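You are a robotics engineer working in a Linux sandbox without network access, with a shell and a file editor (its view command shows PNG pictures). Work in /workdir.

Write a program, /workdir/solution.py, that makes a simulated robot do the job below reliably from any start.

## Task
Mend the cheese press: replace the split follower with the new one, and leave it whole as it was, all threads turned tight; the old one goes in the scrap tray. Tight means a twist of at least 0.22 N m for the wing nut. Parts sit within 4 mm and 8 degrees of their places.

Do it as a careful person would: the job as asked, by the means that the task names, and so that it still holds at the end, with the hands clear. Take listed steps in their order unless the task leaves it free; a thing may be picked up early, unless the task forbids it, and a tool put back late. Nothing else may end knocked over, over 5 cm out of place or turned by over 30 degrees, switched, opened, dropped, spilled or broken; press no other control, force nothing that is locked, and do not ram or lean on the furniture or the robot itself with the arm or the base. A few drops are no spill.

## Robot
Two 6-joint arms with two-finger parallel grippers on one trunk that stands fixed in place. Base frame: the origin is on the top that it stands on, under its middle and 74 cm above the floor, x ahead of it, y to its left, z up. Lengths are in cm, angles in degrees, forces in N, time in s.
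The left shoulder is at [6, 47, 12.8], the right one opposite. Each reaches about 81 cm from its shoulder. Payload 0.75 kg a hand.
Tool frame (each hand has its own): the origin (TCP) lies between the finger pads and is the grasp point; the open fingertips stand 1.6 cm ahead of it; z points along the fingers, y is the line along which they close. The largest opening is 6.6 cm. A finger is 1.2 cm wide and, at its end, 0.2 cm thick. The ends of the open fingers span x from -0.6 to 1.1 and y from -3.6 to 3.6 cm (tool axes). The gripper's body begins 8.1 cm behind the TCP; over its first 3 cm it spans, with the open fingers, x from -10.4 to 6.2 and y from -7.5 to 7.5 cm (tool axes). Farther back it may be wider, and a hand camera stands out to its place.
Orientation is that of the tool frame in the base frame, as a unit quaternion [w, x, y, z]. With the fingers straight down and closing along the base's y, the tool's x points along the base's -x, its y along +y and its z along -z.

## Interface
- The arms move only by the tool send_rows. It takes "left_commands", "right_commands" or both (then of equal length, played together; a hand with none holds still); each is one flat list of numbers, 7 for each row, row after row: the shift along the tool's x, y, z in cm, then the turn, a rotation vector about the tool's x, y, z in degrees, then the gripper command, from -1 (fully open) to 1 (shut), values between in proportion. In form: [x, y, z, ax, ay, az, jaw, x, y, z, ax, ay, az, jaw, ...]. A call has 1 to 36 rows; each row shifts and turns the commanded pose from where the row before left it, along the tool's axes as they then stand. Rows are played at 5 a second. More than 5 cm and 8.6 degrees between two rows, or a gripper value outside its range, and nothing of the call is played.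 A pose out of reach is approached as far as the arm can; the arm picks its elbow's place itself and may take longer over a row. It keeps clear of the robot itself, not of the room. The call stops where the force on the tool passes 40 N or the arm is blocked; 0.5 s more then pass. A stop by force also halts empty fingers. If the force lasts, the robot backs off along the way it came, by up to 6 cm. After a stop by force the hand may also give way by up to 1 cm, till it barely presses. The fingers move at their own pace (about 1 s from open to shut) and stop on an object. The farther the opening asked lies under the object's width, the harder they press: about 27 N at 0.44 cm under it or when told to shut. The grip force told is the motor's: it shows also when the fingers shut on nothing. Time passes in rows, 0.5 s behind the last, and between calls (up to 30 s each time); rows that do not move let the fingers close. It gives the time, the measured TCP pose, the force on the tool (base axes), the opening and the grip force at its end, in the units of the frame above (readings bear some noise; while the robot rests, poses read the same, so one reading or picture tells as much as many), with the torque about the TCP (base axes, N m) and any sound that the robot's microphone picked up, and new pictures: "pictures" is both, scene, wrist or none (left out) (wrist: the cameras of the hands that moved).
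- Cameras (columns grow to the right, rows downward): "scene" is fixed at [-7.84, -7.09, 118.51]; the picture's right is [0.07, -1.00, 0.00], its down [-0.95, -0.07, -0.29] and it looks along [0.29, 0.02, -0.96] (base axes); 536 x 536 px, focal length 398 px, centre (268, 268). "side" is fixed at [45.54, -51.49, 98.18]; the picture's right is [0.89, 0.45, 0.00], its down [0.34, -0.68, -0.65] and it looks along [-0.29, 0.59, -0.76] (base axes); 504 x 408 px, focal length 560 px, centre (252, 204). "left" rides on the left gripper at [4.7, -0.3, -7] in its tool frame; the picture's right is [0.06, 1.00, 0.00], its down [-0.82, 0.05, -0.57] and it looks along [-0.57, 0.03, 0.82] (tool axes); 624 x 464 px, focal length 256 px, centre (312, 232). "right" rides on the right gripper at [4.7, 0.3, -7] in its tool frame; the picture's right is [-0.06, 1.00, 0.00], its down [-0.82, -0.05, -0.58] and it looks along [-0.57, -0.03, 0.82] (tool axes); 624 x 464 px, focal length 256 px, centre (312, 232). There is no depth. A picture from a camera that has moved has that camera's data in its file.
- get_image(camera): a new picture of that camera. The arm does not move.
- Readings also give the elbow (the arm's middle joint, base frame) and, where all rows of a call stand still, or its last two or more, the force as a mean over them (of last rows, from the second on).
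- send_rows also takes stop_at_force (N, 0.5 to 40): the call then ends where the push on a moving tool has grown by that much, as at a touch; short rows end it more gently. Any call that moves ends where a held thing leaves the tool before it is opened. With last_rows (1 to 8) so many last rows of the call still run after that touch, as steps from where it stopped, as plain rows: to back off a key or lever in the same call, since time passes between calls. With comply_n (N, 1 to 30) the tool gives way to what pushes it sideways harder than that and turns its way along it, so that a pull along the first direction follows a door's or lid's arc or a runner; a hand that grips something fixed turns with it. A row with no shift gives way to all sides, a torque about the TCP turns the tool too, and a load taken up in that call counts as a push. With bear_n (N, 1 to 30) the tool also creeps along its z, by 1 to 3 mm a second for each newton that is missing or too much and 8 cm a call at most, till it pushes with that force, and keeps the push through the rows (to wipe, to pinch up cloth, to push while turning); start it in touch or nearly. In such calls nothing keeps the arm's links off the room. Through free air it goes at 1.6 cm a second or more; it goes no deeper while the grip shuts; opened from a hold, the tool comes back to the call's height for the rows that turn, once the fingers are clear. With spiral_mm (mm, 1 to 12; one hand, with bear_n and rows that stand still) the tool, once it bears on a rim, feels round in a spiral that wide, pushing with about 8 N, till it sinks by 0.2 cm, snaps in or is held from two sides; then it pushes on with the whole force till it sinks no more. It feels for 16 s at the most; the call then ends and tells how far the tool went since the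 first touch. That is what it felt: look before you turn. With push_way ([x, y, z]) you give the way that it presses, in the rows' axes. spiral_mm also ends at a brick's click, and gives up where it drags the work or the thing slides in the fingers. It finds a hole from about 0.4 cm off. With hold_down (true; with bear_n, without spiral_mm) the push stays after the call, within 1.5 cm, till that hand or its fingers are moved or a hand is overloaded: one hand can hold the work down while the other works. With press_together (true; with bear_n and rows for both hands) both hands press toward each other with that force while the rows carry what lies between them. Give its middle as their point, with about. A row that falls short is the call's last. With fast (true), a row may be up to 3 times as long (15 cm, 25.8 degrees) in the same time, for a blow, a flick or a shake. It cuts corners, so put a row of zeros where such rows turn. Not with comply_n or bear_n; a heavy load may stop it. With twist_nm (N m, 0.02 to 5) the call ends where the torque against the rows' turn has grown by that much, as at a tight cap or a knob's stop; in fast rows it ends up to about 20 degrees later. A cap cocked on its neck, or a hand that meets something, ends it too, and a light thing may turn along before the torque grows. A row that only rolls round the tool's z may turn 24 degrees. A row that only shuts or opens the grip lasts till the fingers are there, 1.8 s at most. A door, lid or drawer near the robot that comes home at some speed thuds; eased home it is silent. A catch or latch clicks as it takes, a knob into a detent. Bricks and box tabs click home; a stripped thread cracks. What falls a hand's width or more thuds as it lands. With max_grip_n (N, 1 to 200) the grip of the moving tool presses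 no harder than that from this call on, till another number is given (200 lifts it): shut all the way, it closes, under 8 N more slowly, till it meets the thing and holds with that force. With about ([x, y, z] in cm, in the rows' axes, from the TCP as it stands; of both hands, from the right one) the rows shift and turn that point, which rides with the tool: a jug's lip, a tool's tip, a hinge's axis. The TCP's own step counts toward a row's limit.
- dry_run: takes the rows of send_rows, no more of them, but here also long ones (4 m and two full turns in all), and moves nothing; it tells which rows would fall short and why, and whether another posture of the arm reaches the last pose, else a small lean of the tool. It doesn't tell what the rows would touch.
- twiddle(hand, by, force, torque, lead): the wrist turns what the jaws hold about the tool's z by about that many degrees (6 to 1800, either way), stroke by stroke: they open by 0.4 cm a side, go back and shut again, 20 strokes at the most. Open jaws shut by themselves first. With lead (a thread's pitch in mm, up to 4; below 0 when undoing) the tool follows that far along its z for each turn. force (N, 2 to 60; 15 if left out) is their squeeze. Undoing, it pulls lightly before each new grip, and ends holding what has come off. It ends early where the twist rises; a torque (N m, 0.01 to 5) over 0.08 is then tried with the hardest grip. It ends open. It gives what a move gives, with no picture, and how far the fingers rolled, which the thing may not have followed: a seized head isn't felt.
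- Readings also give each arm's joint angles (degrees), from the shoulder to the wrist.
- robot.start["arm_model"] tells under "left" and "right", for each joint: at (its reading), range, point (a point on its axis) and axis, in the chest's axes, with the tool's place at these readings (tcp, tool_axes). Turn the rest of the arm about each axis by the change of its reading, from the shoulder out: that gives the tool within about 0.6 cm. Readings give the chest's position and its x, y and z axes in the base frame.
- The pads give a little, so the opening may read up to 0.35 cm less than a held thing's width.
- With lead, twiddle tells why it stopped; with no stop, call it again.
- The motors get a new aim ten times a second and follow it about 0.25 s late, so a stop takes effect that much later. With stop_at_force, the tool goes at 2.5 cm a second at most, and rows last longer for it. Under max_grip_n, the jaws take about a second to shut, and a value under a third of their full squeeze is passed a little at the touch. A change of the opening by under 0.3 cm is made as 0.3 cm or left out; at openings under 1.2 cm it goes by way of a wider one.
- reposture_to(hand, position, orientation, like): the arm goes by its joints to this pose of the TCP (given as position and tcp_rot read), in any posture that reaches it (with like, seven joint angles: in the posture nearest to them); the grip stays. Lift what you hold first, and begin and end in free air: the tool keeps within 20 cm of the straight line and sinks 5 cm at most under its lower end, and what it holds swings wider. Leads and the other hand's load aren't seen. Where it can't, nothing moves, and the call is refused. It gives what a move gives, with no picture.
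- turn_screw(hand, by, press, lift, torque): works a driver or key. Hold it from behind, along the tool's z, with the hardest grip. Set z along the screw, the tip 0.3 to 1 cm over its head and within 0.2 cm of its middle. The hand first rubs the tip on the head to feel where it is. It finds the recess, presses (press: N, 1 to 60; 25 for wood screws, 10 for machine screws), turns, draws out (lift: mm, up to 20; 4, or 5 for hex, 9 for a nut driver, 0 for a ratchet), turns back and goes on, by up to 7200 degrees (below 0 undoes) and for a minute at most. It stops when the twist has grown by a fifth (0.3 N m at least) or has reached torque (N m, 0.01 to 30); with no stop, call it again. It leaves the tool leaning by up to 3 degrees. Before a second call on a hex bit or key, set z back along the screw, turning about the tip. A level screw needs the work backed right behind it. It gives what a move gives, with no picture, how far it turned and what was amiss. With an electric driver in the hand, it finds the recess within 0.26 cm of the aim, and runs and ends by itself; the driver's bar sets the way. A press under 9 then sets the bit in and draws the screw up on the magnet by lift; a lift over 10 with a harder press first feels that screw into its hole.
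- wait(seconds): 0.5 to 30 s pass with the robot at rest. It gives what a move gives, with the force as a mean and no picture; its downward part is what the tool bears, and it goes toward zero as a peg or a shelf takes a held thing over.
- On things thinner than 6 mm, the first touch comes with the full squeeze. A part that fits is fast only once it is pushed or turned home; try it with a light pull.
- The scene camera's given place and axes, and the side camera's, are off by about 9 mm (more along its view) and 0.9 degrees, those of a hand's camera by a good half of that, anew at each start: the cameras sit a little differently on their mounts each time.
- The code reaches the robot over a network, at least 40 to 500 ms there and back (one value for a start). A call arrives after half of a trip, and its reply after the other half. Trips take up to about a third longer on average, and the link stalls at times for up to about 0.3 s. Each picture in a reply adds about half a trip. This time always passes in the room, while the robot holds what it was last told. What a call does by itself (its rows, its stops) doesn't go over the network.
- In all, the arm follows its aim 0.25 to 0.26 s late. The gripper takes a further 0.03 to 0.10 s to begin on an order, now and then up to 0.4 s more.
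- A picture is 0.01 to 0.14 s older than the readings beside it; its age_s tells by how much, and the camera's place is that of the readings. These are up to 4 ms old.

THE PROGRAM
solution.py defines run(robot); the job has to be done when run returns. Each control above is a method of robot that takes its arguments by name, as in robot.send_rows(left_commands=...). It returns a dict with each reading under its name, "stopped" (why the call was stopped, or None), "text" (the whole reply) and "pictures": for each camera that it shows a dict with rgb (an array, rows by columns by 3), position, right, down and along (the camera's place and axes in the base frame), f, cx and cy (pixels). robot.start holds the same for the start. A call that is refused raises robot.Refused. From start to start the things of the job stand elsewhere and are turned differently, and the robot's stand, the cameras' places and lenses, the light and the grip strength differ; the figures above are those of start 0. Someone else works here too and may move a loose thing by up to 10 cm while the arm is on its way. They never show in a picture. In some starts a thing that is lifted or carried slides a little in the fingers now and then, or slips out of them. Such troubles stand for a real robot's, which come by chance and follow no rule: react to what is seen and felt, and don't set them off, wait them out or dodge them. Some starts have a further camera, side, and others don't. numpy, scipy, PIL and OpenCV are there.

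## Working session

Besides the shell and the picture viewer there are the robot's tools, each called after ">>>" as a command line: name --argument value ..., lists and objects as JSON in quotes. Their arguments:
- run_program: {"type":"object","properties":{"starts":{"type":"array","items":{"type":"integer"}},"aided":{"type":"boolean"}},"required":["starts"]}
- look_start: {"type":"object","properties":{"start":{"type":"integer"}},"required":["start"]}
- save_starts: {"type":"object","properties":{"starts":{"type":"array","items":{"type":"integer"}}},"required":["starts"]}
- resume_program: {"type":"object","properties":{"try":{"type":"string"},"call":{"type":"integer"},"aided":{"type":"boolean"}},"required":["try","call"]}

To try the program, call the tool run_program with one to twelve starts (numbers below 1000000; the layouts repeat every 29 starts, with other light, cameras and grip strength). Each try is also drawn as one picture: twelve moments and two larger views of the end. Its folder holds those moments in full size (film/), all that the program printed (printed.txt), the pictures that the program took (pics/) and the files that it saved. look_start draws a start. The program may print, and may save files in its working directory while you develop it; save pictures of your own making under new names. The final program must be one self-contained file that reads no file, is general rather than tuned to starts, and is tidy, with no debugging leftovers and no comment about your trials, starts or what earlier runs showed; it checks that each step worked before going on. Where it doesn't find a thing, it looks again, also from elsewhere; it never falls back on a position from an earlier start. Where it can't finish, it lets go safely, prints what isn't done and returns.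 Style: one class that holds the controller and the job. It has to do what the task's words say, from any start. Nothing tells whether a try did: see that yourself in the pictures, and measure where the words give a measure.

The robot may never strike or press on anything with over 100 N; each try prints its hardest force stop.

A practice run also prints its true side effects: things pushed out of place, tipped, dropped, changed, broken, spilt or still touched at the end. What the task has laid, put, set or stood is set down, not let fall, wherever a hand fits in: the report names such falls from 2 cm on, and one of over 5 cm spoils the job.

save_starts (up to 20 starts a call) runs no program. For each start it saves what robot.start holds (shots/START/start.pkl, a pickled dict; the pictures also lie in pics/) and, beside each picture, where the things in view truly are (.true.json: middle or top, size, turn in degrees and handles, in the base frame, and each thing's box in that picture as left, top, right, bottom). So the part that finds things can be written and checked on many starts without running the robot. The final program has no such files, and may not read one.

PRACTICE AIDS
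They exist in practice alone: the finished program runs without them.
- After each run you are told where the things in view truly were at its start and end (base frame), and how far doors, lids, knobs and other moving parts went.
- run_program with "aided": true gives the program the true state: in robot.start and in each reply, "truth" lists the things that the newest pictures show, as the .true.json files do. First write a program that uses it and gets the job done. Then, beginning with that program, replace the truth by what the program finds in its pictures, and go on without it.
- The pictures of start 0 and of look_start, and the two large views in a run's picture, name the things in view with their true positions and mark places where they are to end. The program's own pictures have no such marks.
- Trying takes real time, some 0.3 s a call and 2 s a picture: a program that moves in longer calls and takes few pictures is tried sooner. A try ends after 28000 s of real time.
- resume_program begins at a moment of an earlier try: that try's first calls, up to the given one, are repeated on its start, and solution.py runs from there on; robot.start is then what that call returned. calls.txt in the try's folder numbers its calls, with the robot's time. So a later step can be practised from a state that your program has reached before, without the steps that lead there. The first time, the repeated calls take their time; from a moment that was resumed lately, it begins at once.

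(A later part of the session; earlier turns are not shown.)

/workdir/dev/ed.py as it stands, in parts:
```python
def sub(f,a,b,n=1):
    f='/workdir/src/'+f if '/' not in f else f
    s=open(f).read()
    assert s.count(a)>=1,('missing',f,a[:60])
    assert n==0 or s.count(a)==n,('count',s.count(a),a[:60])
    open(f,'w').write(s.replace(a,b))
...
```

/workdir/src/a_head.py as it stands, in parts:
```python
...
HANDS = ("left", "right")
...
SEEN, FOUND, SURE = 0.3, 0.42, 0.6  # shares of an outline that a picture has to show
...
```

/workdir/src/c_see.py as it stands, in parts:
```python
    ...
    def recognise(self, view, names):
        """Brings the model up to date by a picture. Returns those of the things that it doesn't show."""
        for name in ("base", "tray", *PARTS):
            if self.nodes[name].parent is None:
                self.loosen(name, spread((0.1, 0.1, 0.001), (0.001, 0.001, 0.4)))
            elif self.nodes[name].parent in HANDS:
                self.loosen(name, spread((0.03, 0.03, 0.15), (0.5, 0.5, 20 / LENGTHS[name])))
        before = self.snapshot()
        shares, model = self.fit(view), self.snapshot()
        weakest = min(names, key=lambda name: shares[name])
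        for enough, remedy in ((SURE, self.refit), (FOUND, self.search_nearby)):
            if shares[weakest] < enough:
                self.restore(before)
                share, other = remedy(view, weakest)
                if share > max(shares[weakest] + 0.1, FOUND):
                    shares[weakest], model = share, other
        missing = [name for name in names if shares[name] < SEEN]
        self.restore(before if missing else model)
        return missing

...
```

```bash
cd /workdir; cat src/f_job.py; cat dev/harness.py; cat dev/build.sh
```

```text
    # --------------------------------------------------------------- finding

    def calibrate_camera(self, hand):
        """Finds how a hand's camera sits on its mount, from the fingers in its picture."""
        self.grip(hand, FULL_OPENING)
        for turn in (0, 60, -120):
            self.rest(hand)
            self.roll(hand, turn)
            view, before = self.picture(hand), self.snapshot()
            shifts = lattice(steps(1.8, 0.15), steps(1.8, 0.15), steps(1.8, 0.25)) @ self.pose(view.eye)[:3, :3].T
            self.lock_on(view, [hand], [rigid(shift) for shift in shifts])
            if self.fit(view, [hand])[hand] > SURE:
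                return
            self.restore(before)
        raise Unfinished(f"the {hand} hand's camera doesn't show its fingers")

    def calibrate_arm(self, hand, name):
        """Finds an arm's joint errors by looking at a known thing from two sides."""
        turns, looks = lattice(steps(10, 0.8), steps(10, 0.8), steps(6, 3)) * DEG, 0
        for _, pose in self.vantages(self.position(name), [hand]):
            self.reach(hand, pose)
            view, before = self.picture(hand), self.snapshot()
            eye = self.pose(view.eye)
            self.lock_on(view, list(SOLIDS), [eye @ rigid(turn=turn) @ inv(eye) for turn in turns])
            if self.fit(view)[name] < SURE:
                self.restore(before)
            elif (looks := looks + 1) == 2:
                break
        if not looks:
            self.lost.add(name)
            raise Setback(f"the {hand} hand's camera doesn't show the {name}")

    def seek(self, name):
        """Looks for a thing where it last was, from several sides, and then all over the table."""
        for point, extent in ((self.position(name), 15), *((middle, 24) for middle in QUARTERS)):
            for hand, pose in self.vantages(point):
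                self.grip(hand, FULL_OPENING)
                self.reach(hand, pose)
                view = self.picture(hand)
                self.loosen(hand + " arm", JOINT_ERROR / 8)
                share, model = self.search_nearby(view, name)
                if share > FOUND:
                    self.restore(model)
                if share > FOUND or self.find(view, name, point, extent):
                    self.lost.discard(name)
                    return
        raise Unfinished(f"the {name} can't be found")

    def survey(self):
        """Finds the press, the tray and the new follower, calibrates the arms and maps the table."""
        for hand in HANDS:
            self.insist(self.calibrate_camera, hand)
        view = self.picture("scene")
        for name, seat in SEATS.items():
            if name != "new follower":
                play = spread((0.06, 0.06, 0.02), (0.05, 0.05, 5 if name in NUTS else 0.3))
                self.place(name, "base", rigid(seat), play)
        for name in ("base", "tray", "new follower"):
            self.place(name, None, rigid((*QUARTERS[0], 0)), spread(1, 1))
            if not self.find(view, name, np.mean(QUARTERS, 0), 44):
                self.insist(self.seek, name)
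        hands = sorted(HANDS, key=lambda hand: norm(self.position("base") - self.arms[hand].shoulder))
        for hand, name in zip(hands, ("base", "tray")):
            self.insist(self.calibrate_arm, hand, name)
        self.insist(self.rest, hands[1])
        self.chart(self.picture(camera) for camera in ("scene", *HANDS))
        self.reserve()

    def reserve(self):
        """Keeps room on the table for the big parts before the small ones are put down."""
        before = self.snapshot()
        for name in (*NUTS, "bar", "block"):
            self.nodes[name].solids = []
        if not self.route("split follower", "tray"):
            self.route("split follower", "relay")
        self.restore(before)
        self.route("bar", "table")

    # ------------------------------------------------------------- wing nuts

    def seat(self, name):
        """A part's place on the press."""
        return np.add(SEATS[name], (0, 0, THREAD_PITCH * np.clip(self.turns.get(name, 0), 0, THREAD_TURNS)))

    def heading(self, hand):
        return yaw_of(self.pose(hand) @ FINGERS_DOWN)

    def over_nut(self, nut, heading):
        """The tool's pose for turning a nut: its roll axis lies along the stud."""
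        tips = 0.6 - 0.025 * np.clip(self.turns[nut], 0, THREAD_TURNS)
        return stance(carry(self.pose("base"), self.seat(nut) + (0, 0, tips)), heading) @ rigid((FINGERTIP[0], 0, 0))

    def straddle(self, nut, way):
        """Sets open fingers on both sides of a nut's hub, ready to turn it this way.
        Returns the hand and the heading at which its strokes end."""
        hand, middle = self.window(nut)
        self.grip(hand, FULL_OPENING)
        self.reach(hand, raised(self.over_nut(nut, middle), 4.5))
        self.sight(hand, "base", nut)
        turn = np.clip(wrap(yaw_of(self.pose(nut)) - middle + way * 20, 180) - way * 20, -90, 90)
        self.roll(hand, turn)
        self.sight(hand, "base", nut)
        self.settle(hand, raised(self.over_nut(nut, middle + turn), 1.2), 0.3)
        self.sight(hand, "base", nut)
        self.settle(hand, self.over_nut(nut, middle + turn), 0.08)
        return hand, middle + way * 90

    def stroke(self, hand, nut, way, end, angle):
        """Grips a nut and turns it by `angle`, or up to the heading `end`. Returns whether it came tight."""
        hub = (0, 0, FINGERTIP[2])
        self.grip(hand, 0)
        if not 1.35 < self.arms[hand].opening < 2.4:
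            raise Setback(f"the fingers missed the hub of the {nut}")
        start, point = self.wrist(hand), carry(self.pose(hand), hub)
        angle = min(angle, wrap(way * (end - self.heading(hand)) - 90) + 90)
        torque, pace = (JAM_TORQUE, 22.5) if way > 0 else (TIGHT_TORQUE, 22.5 if self.turns[nut] > 0.9 else 7)
        tight = self.roll(hand, way * angle, pace, twist_nm=torque)
        if tight:
            tight = self.roll(hand, start + way * (angle + 8) - self.wrist(hand), 3, twist_nm=torque)
        turned = self.wrist(hand) - start
        self.turns[nut] += turned / 360
        if abs(turned) > 150:  # the hand has swung round the stud, which shows where that is
            shift = (point + carry(self.pose(hand), hub)) / 2 - carry(self.pose("base"), SEATS[nut])
            self.nodes["base"].local = rigid(shift * (0.6, 0.6, 0)) @ self.pose("base")
        yaw = self.heading(hand) - way * 14 - yaw_of(self.pose("base"))
        self.place(nut, "base", upright(self.seat(nut), yaw), spread((0.02, 0.02, 0.03), (0.1, 0.1, 12)))
        self.grip(hand, FULL_OPENING)
        return bool(tight)

    def wind_back(self, hand, nut, way, end):
        """Rolls the open fingers back round a nut for the next stroke."""
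        self.settle(hand, self.over_nut(nut, self.heading(hand)), 0.5)
        if self.roll(hand, wrap(end - way * 90 - self.heading(hand)) - way * 90, twist_nm=0.3):
            raise Setback(f"the fingers caught beside the {nut}")
        self.settle(hand, self.over_nut(nut, self.heading(hand)), 0.12)

    def turn_nut(self, nut, way, turns):
        """Undoes a nut (way 1) or does it up (-1), in half-turn strokes, until it is so many turns
        backed off. Returns whether it came tight first."""
        hand, end = self.straddle(nut, way)
        for _ in range(4 * int(THREAD_TURNS)):
            tight = self.stroke(hand, nut, way, end, 360 * max(way * (turns - self.turns[nut]), 0))
            if tight or way * (turns - self.turns[nut]) < 0.05:
                self.rise(hand, 4)
                self.sight(hand, "base", nut)
                return tight
            self.wind_back(hand, nut, way, end)
        raise Setback(f"the {nut} doesn't turn")

    def remove_nut(self, nut):
        if self.nodes[nut].parent == "base":
            self.turns[nut] = min(self.turns[nut], THREAD_TURNS - 0.6)
            if self.turn_nut(nut, 1, THREAD_TURNS + 0.4):
                raise Setback(f"the {nut} jams")
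        self.bring(nut, "table")
        self.turns[nut] = THREAD_TURNS

    def run_down(self, nut, turns=-0.03):
        """Turns a nut down to the bar. Returns whether it came tight there."""
        tight = self.turn_nut(nut, -1, turns)
        if tight and self.turns[nut] > 1:
            raise Setback(f"the {nut} binds before it is down")
        return tight

    def tighten(self, nut):
        if not self.run_down(nut, min(self.turns[nut], 0) - 1.5):
            raise Setback(f"the {nut} doesn't come tight")

    # -------------------------------------------------------------- carrying

    def take(self, name, plan):
        """Grips a part as planned and lifts it clear."""
        part, node, hand = PARTS[name], self.nodes[name], plan.hand
        self.grip(hand, part.opening)
        self.reach(hand, raised(self.pose(name) @ plan.grasp, 7))
        self.sight(hand, name)
        self.move(hand, raised(self.pose(name) @ plan.grasp, part.height - part.tips + 0.7))
        self.sight(hand, name)
        self.settle(hand, self.pose(name) @ plan.grasp, 0.1)
        self.grip(hand, 0)
        if abs(self.arms[hand].opening - part.width) > 0.6:
            raise Setback(f"the fingers missed the {name}")
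        self.loosen(name, spread((0.12, 0.15, 0.01), (0.1, 0.1, 40 / part.length)))
        self.sight(hand, name)
        origin, start = SimpleNamespace(goal=None, parent=node.parent, local=node.local), self.pose(hand)
        self.targets = [plan, plan, origin]
        self.hand_on(name, hand, spread(0.06, 1.5))
        if origin.parent == "base":
            self.rise(hand, part.entry + 1.5 - self.position(name)[2], 0.5)
            if "base" in self.recognise(self.picture(hand), ["base", name]) or self.position(name)[2] < part.entry:
                self.lower(hand, start)
                self.hand_on(name, "base", spread(0.3, 5))
                raise Setback(f"the {name} doesn't come off")
        else:
            self.rise(hand, 2, 0.5)

    def carrying(self, name, parent, local, height):
        """The tool's pose that has the held part at a height over this pose."""
        return raised(self.pose(parent) @ local, height) @ inv(self.nodes[name].local)

    def insert(self, name, local):
        """Starts the held part into the press. Where it catches, tries a little to each side."""
        part, hand = PARTS[name], self.nodes[name].parent
        goal, entry = partial(self.carrying, name, "base", local), part.entry - local[2, 3]
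        self.reach(hand, self.beside(hand, goal(entry + 1.8)))
        self.sight(hand, name, "base")
        self.settle(hand, goal(entry + 0.7), 0.12)
        self.sight(hand, name)
        for aside in 0.15 * np.array([(0, 0, 0), (1, 0, 0), (-1, 0, 0), (0, 1, 0), (0, -1, 0)]):
            self.settle(hand, goal(entry + 0.3) @ rigid(aside), 0.06, 10 if name == "bar" else 1)
            self.lower(hand, goal(entry - 0.6) @ rigid(aside))
            self.sight(hand, name)
            if carry(self.pose(name), self.footprint(name))[:, 2].max() < part.entry - 0.15:
                return
        raise Setback(f"the {name} doesn't go into the press")

    def put(self, name, parent, local):
        """Sets the held part down at a pose on the press, in the tray or on the table, and lets go."""
        part, hand, goal = PARTS[name], self.nodes[name].parent, partial(self.carrying, name, parent, local)
        if parent == "base":
            self.insert(name, local)
        else:
            self.reach(hand, goal(3.5))
            self.sight(hand, name, parent or name)
        unguided = parent == "base" and part.round  # no stud centres these parts
        for play in (0.13, 0.2, TOLERANCE):
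            if unguided:
                self.lower(hand, goal(0.4))
                self.settle(hand, goal(0.4), 0.08, 1)
            self.lower(hand, goal(-0.1))
            self.sight(hand, name)
            if self.sits(name, parent, local, play if unguided else TOLERANCE):
                break
        else:
            raise Setback(f"the {name} doesn't go down into its place")
        self.hand_on(name, parent, spread(0.15, 2))
        self.assume(name, local, spread((10, 10, 0.05), (0.2, 0.2, 90)))
        self.grip(hand, part.opening)
        self.rise(hand, part.height - part.tips + 2, 1.5)
        self.sight(hand, name)

    def sits(self, name, parent, local, play):
        """Whether a part is down and level at this pose; on the press, no more than `play` aside."""
        gap = inv(self.pose(parent) @ local) @ self.pose(name)
        aside, above = (play, TOLERANCE) if parent == "base" else (2, 0.6)
        return norm(gap[:2, 3]) < aside and gap[2, 3] < above and tilt_of(gap) < 4 + 30 / PARTS[name].length

    def bring(self, name, goal):
        """Takes a part from wherever it is to its goal, by way of a relay spot if one hand can't."""
        for _ in range(3):
            if self.nodes[name].parent not in HANDS:
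                plan = self.route(name, goal) or self.route(name, "relay")
                if not plan:
                    break
                self.take(name, plan)
            target, self.targets = self.targets[0], self.targets[1:] or self.targets
            self.put(name, target.parent, target.local)
            self.spots.pop(name, None)
            if target.goal == goal:
                return
        raise Unfinished(f"the {name} can't be brought to the {goal}")

    # --------------------------------------------------------------- the job

    def back_off(self):
        if not self.held(self.hand):
            self.grip(self.hand, FULL_OPENING)
        self.rise(self.hand, 4, 1)

    def insist(self, step, *arguments):
        """Carries out a step. After a setback, backs off, finds what is lost and has another go."""
        trouble = None
        for _ in range(ATTEMPTS):
            try:
                if trouble:
                    self.back_off()
                    for name in [] if self.held(self.hand) else sorted(self.lost):
                        self.seek(name)
                return step(*arguments)
            except Setback as setback:
                trouble = str(setback)
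                print(f"Setback: {trouble}.")
        raise Unfinished(trouble)

    def inspect(self):
        """Looks the press over, and takes the hands away."""
        names = ("new follower", "block", "bar", *NUTS)
        for hand, pose in self.vantages(self.position("base"))[:1]:
            self.reach(hand, pose)
            self.sight(hand, "base", "bar")
        for hand in HANDS:
            self.rest(hand)
        for name in names:
            if not self.sits(name, "base", rigid(SEATS[name]), TOLERANCE):
                raise Unfinished(f"the {name} isn't in its place")

    def let_go(self):
        """Lowers whatever is held until it rests, opens the fingers and takes the hands away."""
        hand, name = self.hand, self.held(self.hand)
        with suppress(Setback):
            if name:
                self.lower(hand, raised(self.pose(hand), -self.position(name)[2]))
                self.hand_on(name, None, spread(0.15, 2))
        with suppress(Setback):
            self.back_off()
            self.rest(hand)

    def mend(self):
        first, second = NUTS
        tasks = [
            ("find the press, the tray and the new follower", self.survey),
            *((f"take off the {nut}", self.remove_nut, nut) for nut in NUTS),
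            *((f"take off the {name}", self.bring, name, "table") for name in ("bar", "block")),
            ("put the split follower in the scrap tray", self.bring, "split follower", "tray"),
            *((f"fit the {name}", self.bring, name, "press") for name in ("new follower", "block", "bar", first)),
            (f"run the {first} down", self.run_down, first),
            (f"fit the {second}", self.bring, second, "press"),
            *((f"tighten the {nut}", self.tighten, nut) for nut in (second, first)),
            (f"make sure that the {second} is still tight", self.tighten, second),
            ("look the press over", self.inspect),
        ]
        for done, (_, step, *arguments) in enumerate(tasks):
            try:
                self.insist(step, *arguments)
            except (Unfinished, self.robot.Refused) as reason:
                print(f"Stopped, as {reason}. Not done: {'; '.join(task[0] for task in tasks[done:])}.")
                self.let_go()
                return
        print("The press is mended.")


def run(robot):
    PressMender(robot).mend()


# ======================= dev harness
import pickle, time, traceback, inspect
np.set_printoptions(precision=2, suppress=True, linewidth=220)
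class Rec:
    def __init__(s, robot):
        s.r = robot; s.start = robot.start; s.Refused = robot.Refused; s.calls = []; s.truth = robot.start.get('truth'); s.clock = 0; s.snaps = []; s.after = {}; s.J = None
    def __getattr__(s, name):
        def call(**kw):
            assert len(s.calls) < 1300, 'call limit'
            if s.calls and s.calls[-1][0] == 'get_image': s.after[len(s.calls)] = s.J.snapshot()
            o = getattr(s.r, name)(**kw)
            slim = {k: v for k, v in o.items() if k != 'pictures'}
            slim['pictures'] = {c: {k: v for k, v in p.items() if k != 'rgb'} for c, p in (o.get('pictures') or {}).items()}
            s.calls.append((name, kw, slim, where()))
            if o.get('truth'): s.truth = o['truth']
            s.clock = o.get('clock', s.clock)
            if name == 'send_rows':
                h = 'left' if 'left_commands' in kw else 'right'
                snd = [l for l in o['text'].split('\n') if 'sound' in l or 'heard' in l]
                print(len(s.calls), 't%.0f' % s.clock, where(), h[0], len(kw[h + '_commands']) // 7, np.array(o[h + '_position']), 'F', np.array(o[h + '_wrist_force']), 'Tz', o[h + '_ft_torque'][2], 'w', o[h + '_gripper_width'], ('STOP ' + o['stopped'][:110]) if o['stopped'] else '', *snd)
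            return o
        return call
def where():
    f = inspect.currentframe(); out = []
    while f:
        n = f.f_code.co_name
        if n == 'mend': break
        if n not in ('where', 'call', 'send', 'follow', 'wrapped', 'picture', '<genexpr>', '<lambda>', 'insist', 'sight', 'recognise', 'remove_nut', 'run_down'): out.append(n)
        f = f.f_back
    return '/'.join(out[::-1][-4:])
TRUE = {'base': ('press base', 9.25), 'new follower': ('new follower', 1.55), 'split follower': ('split follower', 1.55), 'block': ('pusher block', 2.5), 'bar': ('press bar', 0.9), 'first nut': ('wing nut', 1.22), 'second nut': ('wing nut', 1.22), 'mould': ('cheese mould', 4), 'tray': ('scrap', .4)}
def versus(J, truth, names):
    out = ''
    for n in names:
        if n in TRUE and truth:
            c = carry(J.pose(n), (0, 0, TRUE[n][1])); ts = [t for t in truth if t['name'] == TRUE[n][0]]
            if ts:
                t = min(ts, key=lambda t: norm(t.get('centre', t.get('top')) - c))
                out += ' | %s %s' % (n, c - t.get('centre', t.get('top')))
                if n in ('base', 'bar') + NUTS: out += ' y%.1f' % wrap(yaw_of(J.pose(n)) - t['yaw'], 180)
                if t.get('tilt') or tilt_of(J.pose(n)) > 1: out += ' tilt %.1f/%s' % (tilt_of(J.pose(n)), t.get('tilt'))
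    return out
PROBE = False
def probe(J, R):
    for nut, way in ((NUTS[1], -1), (NUTS[0], 1)):
        hand, end = J.straddle(nut, way); J.grip(hand, 0); out = []
        def yaw():
            T = R.truth; return min([t for t in T if t['name'] == 'wing nut'], key=lambda t: norm(t['centre'] - J.position(nut)))['yaw'] - [t for t in T if t['name'] == 'press base'][0]['yaw']
        y0 = yaw(); b0 = [t for t in R.truth if t['name'] == 'press base'][0]['yaw']
        for _ in range(22):
            J.roll(hand, way * 2.5); d = wrap(yaw() - y0); db = wrap([t for t in R.truth if t['name'] == 'press base'][0]['yaw'] - b0); out.append('%.2f/%.0f/%.0f' % (J.arms[hand].twist, d, db))
            if abs(d) > 6 or abs(J.arms[hand].twist) > 0.6 or abs(db) > 3: break
        print('PROBE', way, *out); J.grip(hand, FULL_OPENING); J.rise(hand, 4)
def run(robot):
    R = Rec(robot); J = R.J = PressMender(R); t0 = time.time()
    pic, fit, settle = J.picture, J.fit, J.settle
    def picture(camera):
        v = pic(camera); R.snaps.append((len(R.calls), camera, where(), J.snapshot(), J.table, J.clutter, dict(J.spots))); return v
    def wrapped(view, names=None):
        o = fit(view, names)
        if 'search' not in where(): print('  FIT', len(R.calls), where(), {k[:6]: round(float(v), 2) for k, v in sorted(o.items())}, versus(J, R.truth, sorted(o)))
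        return o
    J.picture, J.fit = picture, wrapped
    def wrapped(hand, goal, *a, **k):
        o = settle(hand, goal, *a, **k); print('  SETTLED', (J.pose(hand) - goal)[:3, 3], turn_of(inv(goal) @ J.pose(hand)) / DEG); return o
    J.settle = wrapped
    search = J.search
    def wrapped(view, name, *a):
        o = search(view, name, *a); b = J.snapshot(); J.restore(o[1]); print('  SEARCH', len(R.calls), where(), name, '%.2f' % o[0], versus(J, R.truth, [name, 'base'])); J.restore(b); return o
    J.search = wrapped
    for E in (Setback, Unfinished):
        E.__init__ = lambda s, *a: print('!!!!', type(s).__name__, len(R.calls), *a)
    try:
        J.mend()
        print('MENDED at call', len(R.calls), J.turns)
        if PROBE and max(J.turns.values()) < 1 and J.nodes['new follower'].parent == 'base': probe(J, R)
    except Exception: print('!!!! CRASH', traceback.format_exc())
    finally:
        R.snaps.append((len(R.calls), None, 'end', J.snapshot(), J.table, J.clutter, dict(J.spots)))
        st = dict(robot.start); st['pictures'] = {c: {k: v for k, v in p.items() if k != 'rgb'} for c, p in st['pictures'].items()}
        pickle.dump((st, R.calls, R.snaps, R.after), open('log.pkl', 'wb'))
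        print('END clock', R.clock, 'real %.0f' % (time.time() - t0), 'cpu %.0f' % time.process_time(), 'pictures', len(R.snaps)); print(' ' * 3000)
#!/bin/bash
cd /workdir
cat src/[a-z]_*.py > solution.py
[ "$1" = final ] || cat dev/harness.py >> solution.py
python3 -c "import solution" && rm -rf __pycache__
```

```bash
cd /workdir; sed -n 338,359p src/a_head.py; sed -n 1,95p src/b_model.py; cat dev/carry.py; cat dev/ed.py
```

```text
    change = 2 * (line[:, 4:] - line[:, :-4]) / line.mean(1, keepdims=True)
    rise = np.maximum(*((change * unit(edges.step + side * edges.light)[:, None]).sum(2) for side in (1, -1)))
    along, before, peak, after = along[3:-3], rise[:, :-2], rise[:, 1:-1], rise[:, 2:]
    expected, hue = 0.5 * norm(edges.step, axis=1)[:, None], 0.6 * (edges.step @ CHANNELS[:, 1:])[:, None]
    misfit = norm(2 * np.log(line[:, 6:] / line[:, :-6]) @ CHANNELS[:, 1:] - hue, axis=2)
    found = (peak >= before) & (peak >= after) & (peak > 0.03 + 0.12 * expected) & (abs(along) < reach[:, None])
    doubt = (along / reach[:, None]) ** 2 + (misfit / (0.1 + 0.6 * norm(hue, axis=2))) ** 2
    best = np.arange(len(reach)), (found * np.minimum(peak, 1.5 * expected) * np.exp(-doubt)).argmax(1)
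    curve = np.maximum(2 * peak[best] - before[best] - after[best], 1e-6)
    distance = along[best[1]] + 0.25 * (after[best] - before[best]) / curve
    return np.where(found[best], distance, 0), found[best] * np.minimum(peak[best] / 0.3, 1)


def likeness(view, edges, pixels, gap):
    """How well the picture shows the outline at each of many places (n, points, 2), up to 1."""
    ahead = sample(view.tones, pixels + gap * edges.normal)
    behind = sample(view.tones, pixels - gap * edges.normal)
    seen, expected = (ahead - behind) @ CHANNELS, edges.step @ CHANNELS
    agreement = 2 * (seen * expected).sum(2) / ((seen ** 2).sum(2) + (expected ** 2).sum(1))
    return (np.maximum(agreement, 0) ** 2 * inside(view, pixels)).mean(1)


class PressMender:
    """The controller and the job."""

    def __init__(self, robot):
        self.robot = robot
        start = robot.start
        chest = np.eye(4)
        chest[:3, :3], chest[:3, 3] = np.array(start["chest axes"]).T, start["chest position"]
        self.arms = {hand: self.describe_arm(start["arm_model"][hand], chest) for hand in HANDS}
        names = [hand + tail for hand in HANDS for tail in (" arm", "", " eye")] + ["scene eye", *SOLIDS]
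        self.nodes = {name: SimpleNamespace(parent=None, local=np.eye(4), solids=[],
                                            slot=slice(6 * i, 6 * i + 6))
                      for i, name in enumerate(names)}
        self.covariance = 1e-10 * np.eye(6 * len(names))
        self.table = self.clutter = np.zeros(MAP_SHAPE[:2], bool)
        self.spots = {}  # places on the table kept free for parts
        self.lost = set()  # things that have to be found again
        self.hand = HANDS[0]  # the one that moved last
        self.targets = []  # where to put the held part, in the order to be tried
        self.turns = dict.fromkeys(NUTS, 0.0)  # how far each nut is backed off
        self.read(start)
        self.place("stand", None, np.eye(4), spread(0.01, 0.01))
        self.place("mast", "stand", rigid(MAST_FOOT, MAST_LEAN), spread(0.01, 0.01))
        self.place("scene eye", None, camera_pose(start["pictures"]["scene"]), spread((1, 1, 2), 0.8))
        for hand in HANDS:
            mount = inv(self.pose(hand + " arm")) @ camera_pose(start["pictures"][hand])
            self.loosen(hand + " arm", JOINT_ERROR)
            self.place(hand, hand + " arm", np.eye(4), spread(0.08, 0.2))
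            self.place(hand + " eye", hand, mount, spread(0.6, 0.35))

    # ------------------------------------------------------------ kinematics

    @staticmethod
    def describe_arm(model, chest):
        tool = rigid(model["tcp"], Rotation.from_matrix(np.array(model["tool_axes"]).T).as_rotvec())
        points = carry(chest, np.array(model["point"])[JOINTS])
        rest = np.array(model["at"])[JOINTS] * DEG
        return SimpleNamespace(
            points=points, axes=unit(np.array(model["axis"])[JOINTS] @ chest[:3, :3].T), rest=rest,
            tool=chest @ tool, shoulder=points[1], angles=rest, errors=np.zeros(6), lag=np.zeros(6),
            jaw=-1.0, opening=FULL_OPENING, force=np.zeros(3), twist=0.0)

    def forward(self, hand, angles):
        """The tool's pose at these joint angles, and each joint's twist in the base frame."""
        arm = self.arms[hand]
        pose, axes, points = np.eye(4), [], []
        for axis, point, angle in zip(arm.axes, arm.points, angles - arm.rest):
            axes.append(pose[:3, :3] @ axis)
            points.append(carry(pose, point))
            joint = rigid(turn=axis * angle)
            joint[:3, 3] = point - joint[:3, :3] @ point
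            pose = pose @ joint
        return pose @ arm.tool, np.c_[np.cross(points, axes), axes].T

    def inverse(self, hand, goal, angles):
        """The joint angles near `angles` that give the tool this pose."""
        for _ in range(12):
            pose, twists = self.forward(hand, angles)
            gap = inv(pose) @ goal
            change = np.linalg.lstsq(twists, adjoint(pose) @ np.r_[gap[:3, 3], turn_of(gap)], rcond=1e-5)[0]
            angles = angles + np.clip(change, -0.2, 0.2)
            if abs(change).max() < 1e-4:
                break
        return angles

    def read(self, reply):
        for hand, arm in self.arms.items():
            w, x, y, z = reply[hand + "_tcp_rot"]
            pose = rigid(reply[hand + "_position"], Rotation.from_quat([x, y, z, w]).as_rotvec())
            angles = np.array(reply[hand + "_joint angles"])[JOINTS] * DEG
            angles = (angles + self.inverse(hand, pose, angles)) / 2
            # What the joint errors don't explain holds only near the posture where it was seen.
            kept = np.exp(-norm((angles - arm.angles) / np.array([25, 25, 25, 25, 25, 90]) / DEG))
            tool = self.nodes[hand]
            tool.local = rigid(kept * tool.local[:3, 3], kept * turn_of(tool.local))
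            self.covariance[tool.slot] *= kept
            self.covariance[:, tool.slot] *= kept
            self.loosen(hand, np.sqrt(1 - kept ** 2) * spread(0.08, 0.2))
            self.loosen(hand + " arm", np.sqrt(1 - kept ** 2) * JOINT_ERROR / 25)
            arm.lag = arm.lag + arm.angles - angles
            arm.angles, arm.opening = angles, reply[hand + "_gripper_width"]
            arm.force, arm.twist = np.array(reply[hand + "_wrist_force"]), reply[hand + "_ft_torque"][2]
        return reply

    # ------------------------------------------------------------- the model

    def pose(self, name):
        """Where a hand, camera or part truly is, as far as known."""
        if name is None:
            return np.eye(4)
        if name.endswith(" arm"):
            arm = self.arms[name.split()[0]]
            return self.forward(name.split()[0], arm.angles + arm.errors)[0]
        return self.pose(self.nodes[name].parent) @ self.nodes[name].local

"""Replay of the estimator over carry segments that end on the press: error of part relative to its seat at the entry look"""
from rp import *
import multiprocessing as mp
cv2.setNumThreads(1);import os
def E(k,d): return float(os.environ.get(k,d))
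exec(os.environ.get('X',''))
def segments(pats):
    out=[]
    for p in pats:
      for R in runs(p):
        J=PressMender(SimpleNamespace(start=R.start));prev=None;cur=None
        for sn in R.snaps:
            if sn[1] not in HANDS: continue
            J.restore(sn[3]);h=J.held(sn[1])
            if h and cur is None: cur=[R,h,prev,[sn[0]],[sn[2]]]
            elif h: cur[3].append(sn[0]);cur[4].append(sn[2])
            elif cur:
                if J.nodes[cur[1]].parent=='base' and cur[1]!='split follower': out.append(cur)
                cur=None
            prev=sn[0]
    return out
def tr(R,n,J,name,key=None):
    T=R.truth(n);c=carry(J.pose(name),(0,0,TRUE[name][1]));ts=[t for t in T if t['name']==TRUE[name][0]]
    if not ts: return np.full(3,np.nan),np.nan
    t=min(ts,key=lambda t:norm(t['centre']-c));return c-t['centre'],wrap(yaw_of(J.pose(name))-t['yaw'],180)
def replay(seg,slide=0,upto=2):
    R,name,n0,ns,wh=seg;all_=[s[0] for s in R.snaps];nA=all_[all_.index(n0)-2];J,v=R.at(nA);hand=v.eye.split()[0];k=0;out=[];hist=[]
    def note(n): hist.append((tr(R,n,J,name)[0]@upright((0,0,0),J.heading(hand))[:3,:3])[[0,2]])
    for n in range(nA,n0+1):
        if R.calls[n-1][0]=='send_rows': J.read(R.calls[n-1][2]);continue
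        J.nodes[hand].solids=finger_solids(J.arms[hand].opening)
        if n==n0: J.loosen(name, spread((E('GX',.15) if name in SYMMETRIES else .1, 0.15, 0.01), (0.1, 0.1, 35/LENGTHS[name])))
        J.recognise(R.view(n),[name])
    J.hand_on(name,hand,spread(E('HO',.06),1.5));hist=[J.nodes[name].local[[0,2],3]]
    for n in range(n0+1,ns[-1]+1):
        if R.calls[n-1][0]=='send_rows': J.read(R.calls[n-1][2]);continue
        J.nodes[hand].solids=finger_solids(J.arms[hand].opening);put='put' in wh[ns.index(n)];k+=put
        if put and k==1 and slide: J.nodes[name].local=J.nodes[name].local@rigid((0,0,slide))
        miss=J.recognise(R.view(n),[name,'base'] if put and k<2 else [name])
        hist.append(J.nodes[name].local[[0,2],3])
        if put:
            (a,ya),(b,yb)=tr(R,n,J,name),tr(R,n,J,'base')
            if name in NUTS: # the stud is where the nut is once it is screwed on
                T=R.calls[min(ns[-1]+45,len(R.calls)-1)][2]['truth'];c=carry(J.pose('base'),np.add(SEATS[name],(0,0,1.2)));t=min([t['centre'] for t in T if t['name']=='wing nut'],key=lambda t:norm(t-c))
                d=np.subtract(*[[t['centre'] for t in TT if t['name']=='press base'][0] for TT in (T,R.truth(n))]);b=np.r_[(c-t+d)[:2],b[2]]
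            out.append(np.r_[(a-b)@upright((0,0,0),J.heading(hand))[:3,:3],ya-yb,tilt_of(J.pose(name)),len(miss)])
            if k==upto: break
    if E('V',0): print(R.name,name,np.array(hist).T.ravel(),out[-1][:3])
    return out[-1]
import os
S=[s for s in segments(os.environ.get('P','013*').split()) if (s[0].name,s[2]) not in (('013_start32',195),('013_start39',489)) and any(k in s[1] for k in os.environ.get('N','b n').split())]
def one(k): return replay(S[k],float(sys.argv[1]) if len(sys.argv)>1 else 0)
if __name__=='__main__':
    t0=time.time()
    with mp.Pool(2) as p: o=np.array(p.map(one,range(len(S))))
    for nm in ('new','block','bar','nut'):
        m=[nm in s[1] for s in S]
        if not any(m): continue
        x=o[m];d=norm(x[:,:2],axis=1);w=np.nanargmax(d)
        print('%-6s%3d xy'%(nm,len(x)),np.nanpercentile(d,[50,90,100]),'mean',np.nanmean(x[:,:2],0),'sd',np.nanstd(x[:,:2],0),'z',np.nanpercentile(x[:,2],[0,50,100]),'yaw',np.nanpercentile(abs(x[:,3]),[50,100]) if nm in('bar','nut') else '','tilt',np.percentile(x[:,4],[50,100]),'missing',x[:,5].sum(),[(s[0].name,s[2]) for s in S if nm in s[1]][w])
    print(time.time()-t0)
    for s,x in zip(S,o):
        if norm(x[:2])>.2 or x[5] or abs(x[2])>.35: print(s[0].name,s[2],s[1],x)
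def sub(f,a,b,n=1):
    f='/workdir/src/'+f if '/' not in f else f
    s=open(f).read()
    assert s.count(a)>=1,('missing',f,a[:60])
    assert n==0 or s.count(a)==n,('count',s.count(a),a[:60])
    open(f,'w').write(s.replace(a,b))
def meth(f,name,new):
    """replace a whole method/function"""
    import re
    f='/workdir/src/'+f;s=open(f).read()
    m=re.search(r'^( *)def '+name+r'\(',s,re.M);assert m,name
    ind=len(m.group(1));e=re.search(r'\n\n+(?= {0,%d}[^ \n])|\n*\Z'%ind,s[m.start():])
    open(f,'w').write(s[:m.start()]+new.strip('\n')+s[m.start()+e.start():] if new else s[:m.start()]+s[m.start()+e.end():])
```

```bash
cd /workdir/src; export OMP_NUM_THREADS=1; PYTHONPATH=../dev python3 - <<'E'
from ed import *
sub('c_see.py','''        for enough, remedy in ((SURE, self.refit), (FOUND, self.search_nearby)):
''','''        held = self.nodes[weakest].parent in HANDS
        for enough, remedy in ((SURE, self.refit), (SURE if held else FOUND, self.search_nearby)):
''')
E
cd ..; dev/build.sh; cd dev; for s in 0 0.5 0.9; do P='015*' python3 carry.py $s; done
```

```text
new    12 xy [0.07 0.21 0.22] mean [ 0.05 -0.  ] sd [0.08 0.07] z [-0.04  0.06  0.14] yaw  tilt [0.15 0.3 ] missing 0.0 ('015_start44', 324)
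block  12 xy [0.11 0.18 0.2 ] mean [ 0.03 -0.  ] sd [0.1  0.07] z [-0.08  0.09  0.17] yaw  tilt [0.28 0.98] missing 0.0 ('015_start35', 346)
bar    12 xy [0.12 0.18 0.18] mean [ 0.02 -0.02] sd [0.11 0.06] z [0.09 0.16 0.29] yaw [0.29 1.03] tilt [0.3  0.47] missing 0.0 ('015_start39', 366)
nut    24 xy [0.12 0.18 0.22] mean [-0.08 -0.01] sd [0.07 0.07] z [-0.08  0.09  0.26] yaw [0.36 1.68] tilt [0.29 2.26] missing 0.0 ('015_start38', 446)
49.21492147445679
015_start35 346 block [ 0.19  0.07  0.02 -0.81  0.24  0.  ]
015_start38 280 new follower [  0.14   0.17   0.02 -82.61   0.2    0.  ]
015_start38 446 second nut [-0.22 -0.01  0.19 -0.29  0.44  0.  ]
015_start44 324 new follower [ 0.22  0.04  0.01 76.19  0.16  0.  ]
new    12 xy [0.09 0.21 0.24] mean [ 0.06 -0.02] sd [0.08 0.07] z [0.01 0.09 0.25] yaw  tilt [0.51 1.87] missing 0.0 ('015_start44', 324)
block  12 xy [0.1  0.17 0.18] mean [ 0.01 -0.01] sd [0.09 0.07] z [0.02 0.1  0.17] yaw  tilt [0.3  1.92] missing 0.0 ('015_start43', 321)
bar    12 xy [0.14 0.17 0.19] mean [ 0.03 -0.02] sd [0.11 0.06] z [0.12 0.18 0.26] yaw [0.31 1.03] tilt [0.5  0.74] missing 0.0 ('015_start40', 355)
nut    24 xy [0.15 0.22 0.29] mean [-0.12 -0.01] sd [0.09 0.07] z [-0.12  0.16  0.36] yaw [0.39 1.21] tilt [0.67 2.  ] missing 0.0 ('015_start38', 446)
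58.094136476516724
015_start34 381 first nut [-0.18  0.05  0.36  0.36  0.69  0.  ]
015_start36 482 second nut [-0.22 -0.04  0.25  1.2   0.77  0.  ]
015_start37 365 first nut [-0.21 -0.07  0.23  0.01  0.44  0.  ]
015_start38 280 new follower [  0.14   0.15   0.02 -82.58   0.16   0.  ]
015_start38 446 second nut [-0.29 -0.01  0.27 -0.22  0.21  0.  ]
015_start39 392 first nut [-0.2  -0.03  0.16 -0.04  0.86  0.  ]
015_start40 386 first nut [-0.22 -0.02  0.26  0.24  0.48  0.  ]
015_start43 381 first nut [-0.21 -0.1   0.22  1.21  0.29  0.  ]
015_start44 324 new follower [ 0.24  0.04  0.02 76.18  0.24  0.  ]
015_start46 491 second nut [-0.21 -0.06  0.17 -0.32  0.26  0.  ]
new    12 xy [0.08 0.21 0.47] mean [ 0.07 -0.02] sd [0.13 0.07] z [-0.06  0.06  0.14] yaw  tilt [0.16 0.43] missing 0.0 ('015_start44', 324)
block  12 xy [0.1  0.16 0.18] mean [ 0.02 -0.  ] sd [0.09 0.06] z [0.02 0.09 0.17] yaw  tilt [0.28 1.96] missing 0.0 ('015_start43', 321)
bar    12 xy [0.15 0.19 0.2 ] mean [ 0.03 -0.03] sd [0.11 0.06] z [0.11 0.15 0.26] yaw [0.3 1. ] tilt [0.38 0.85] missing 0.0 ('015_start29', 348)
nut    24 xy [0.13 0.18 0.38] mean [-0.07 -0.01] sd [0.1  0.07] z [-0.07  0.09  0.37] yaw [0.36 1.4 ] tilt [0.38 2.  ] missing 0.0 ('015_start37', 451)
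90.82238841056824
015_start29 348 bar [ 0.19 -0.08  0.21  1.    0.39  0.  ]
015_start37 451 second nut [-0.37 -0.07  0.37  0.73  1.53  0.  ]
015_start38 280 new follower [  0.14   0.17   0.02 -82.61   0.17   0.  ]
015_start44 324 new follower [ 0.45 -0.12  0.   74.65  0.09  0.  ]
```

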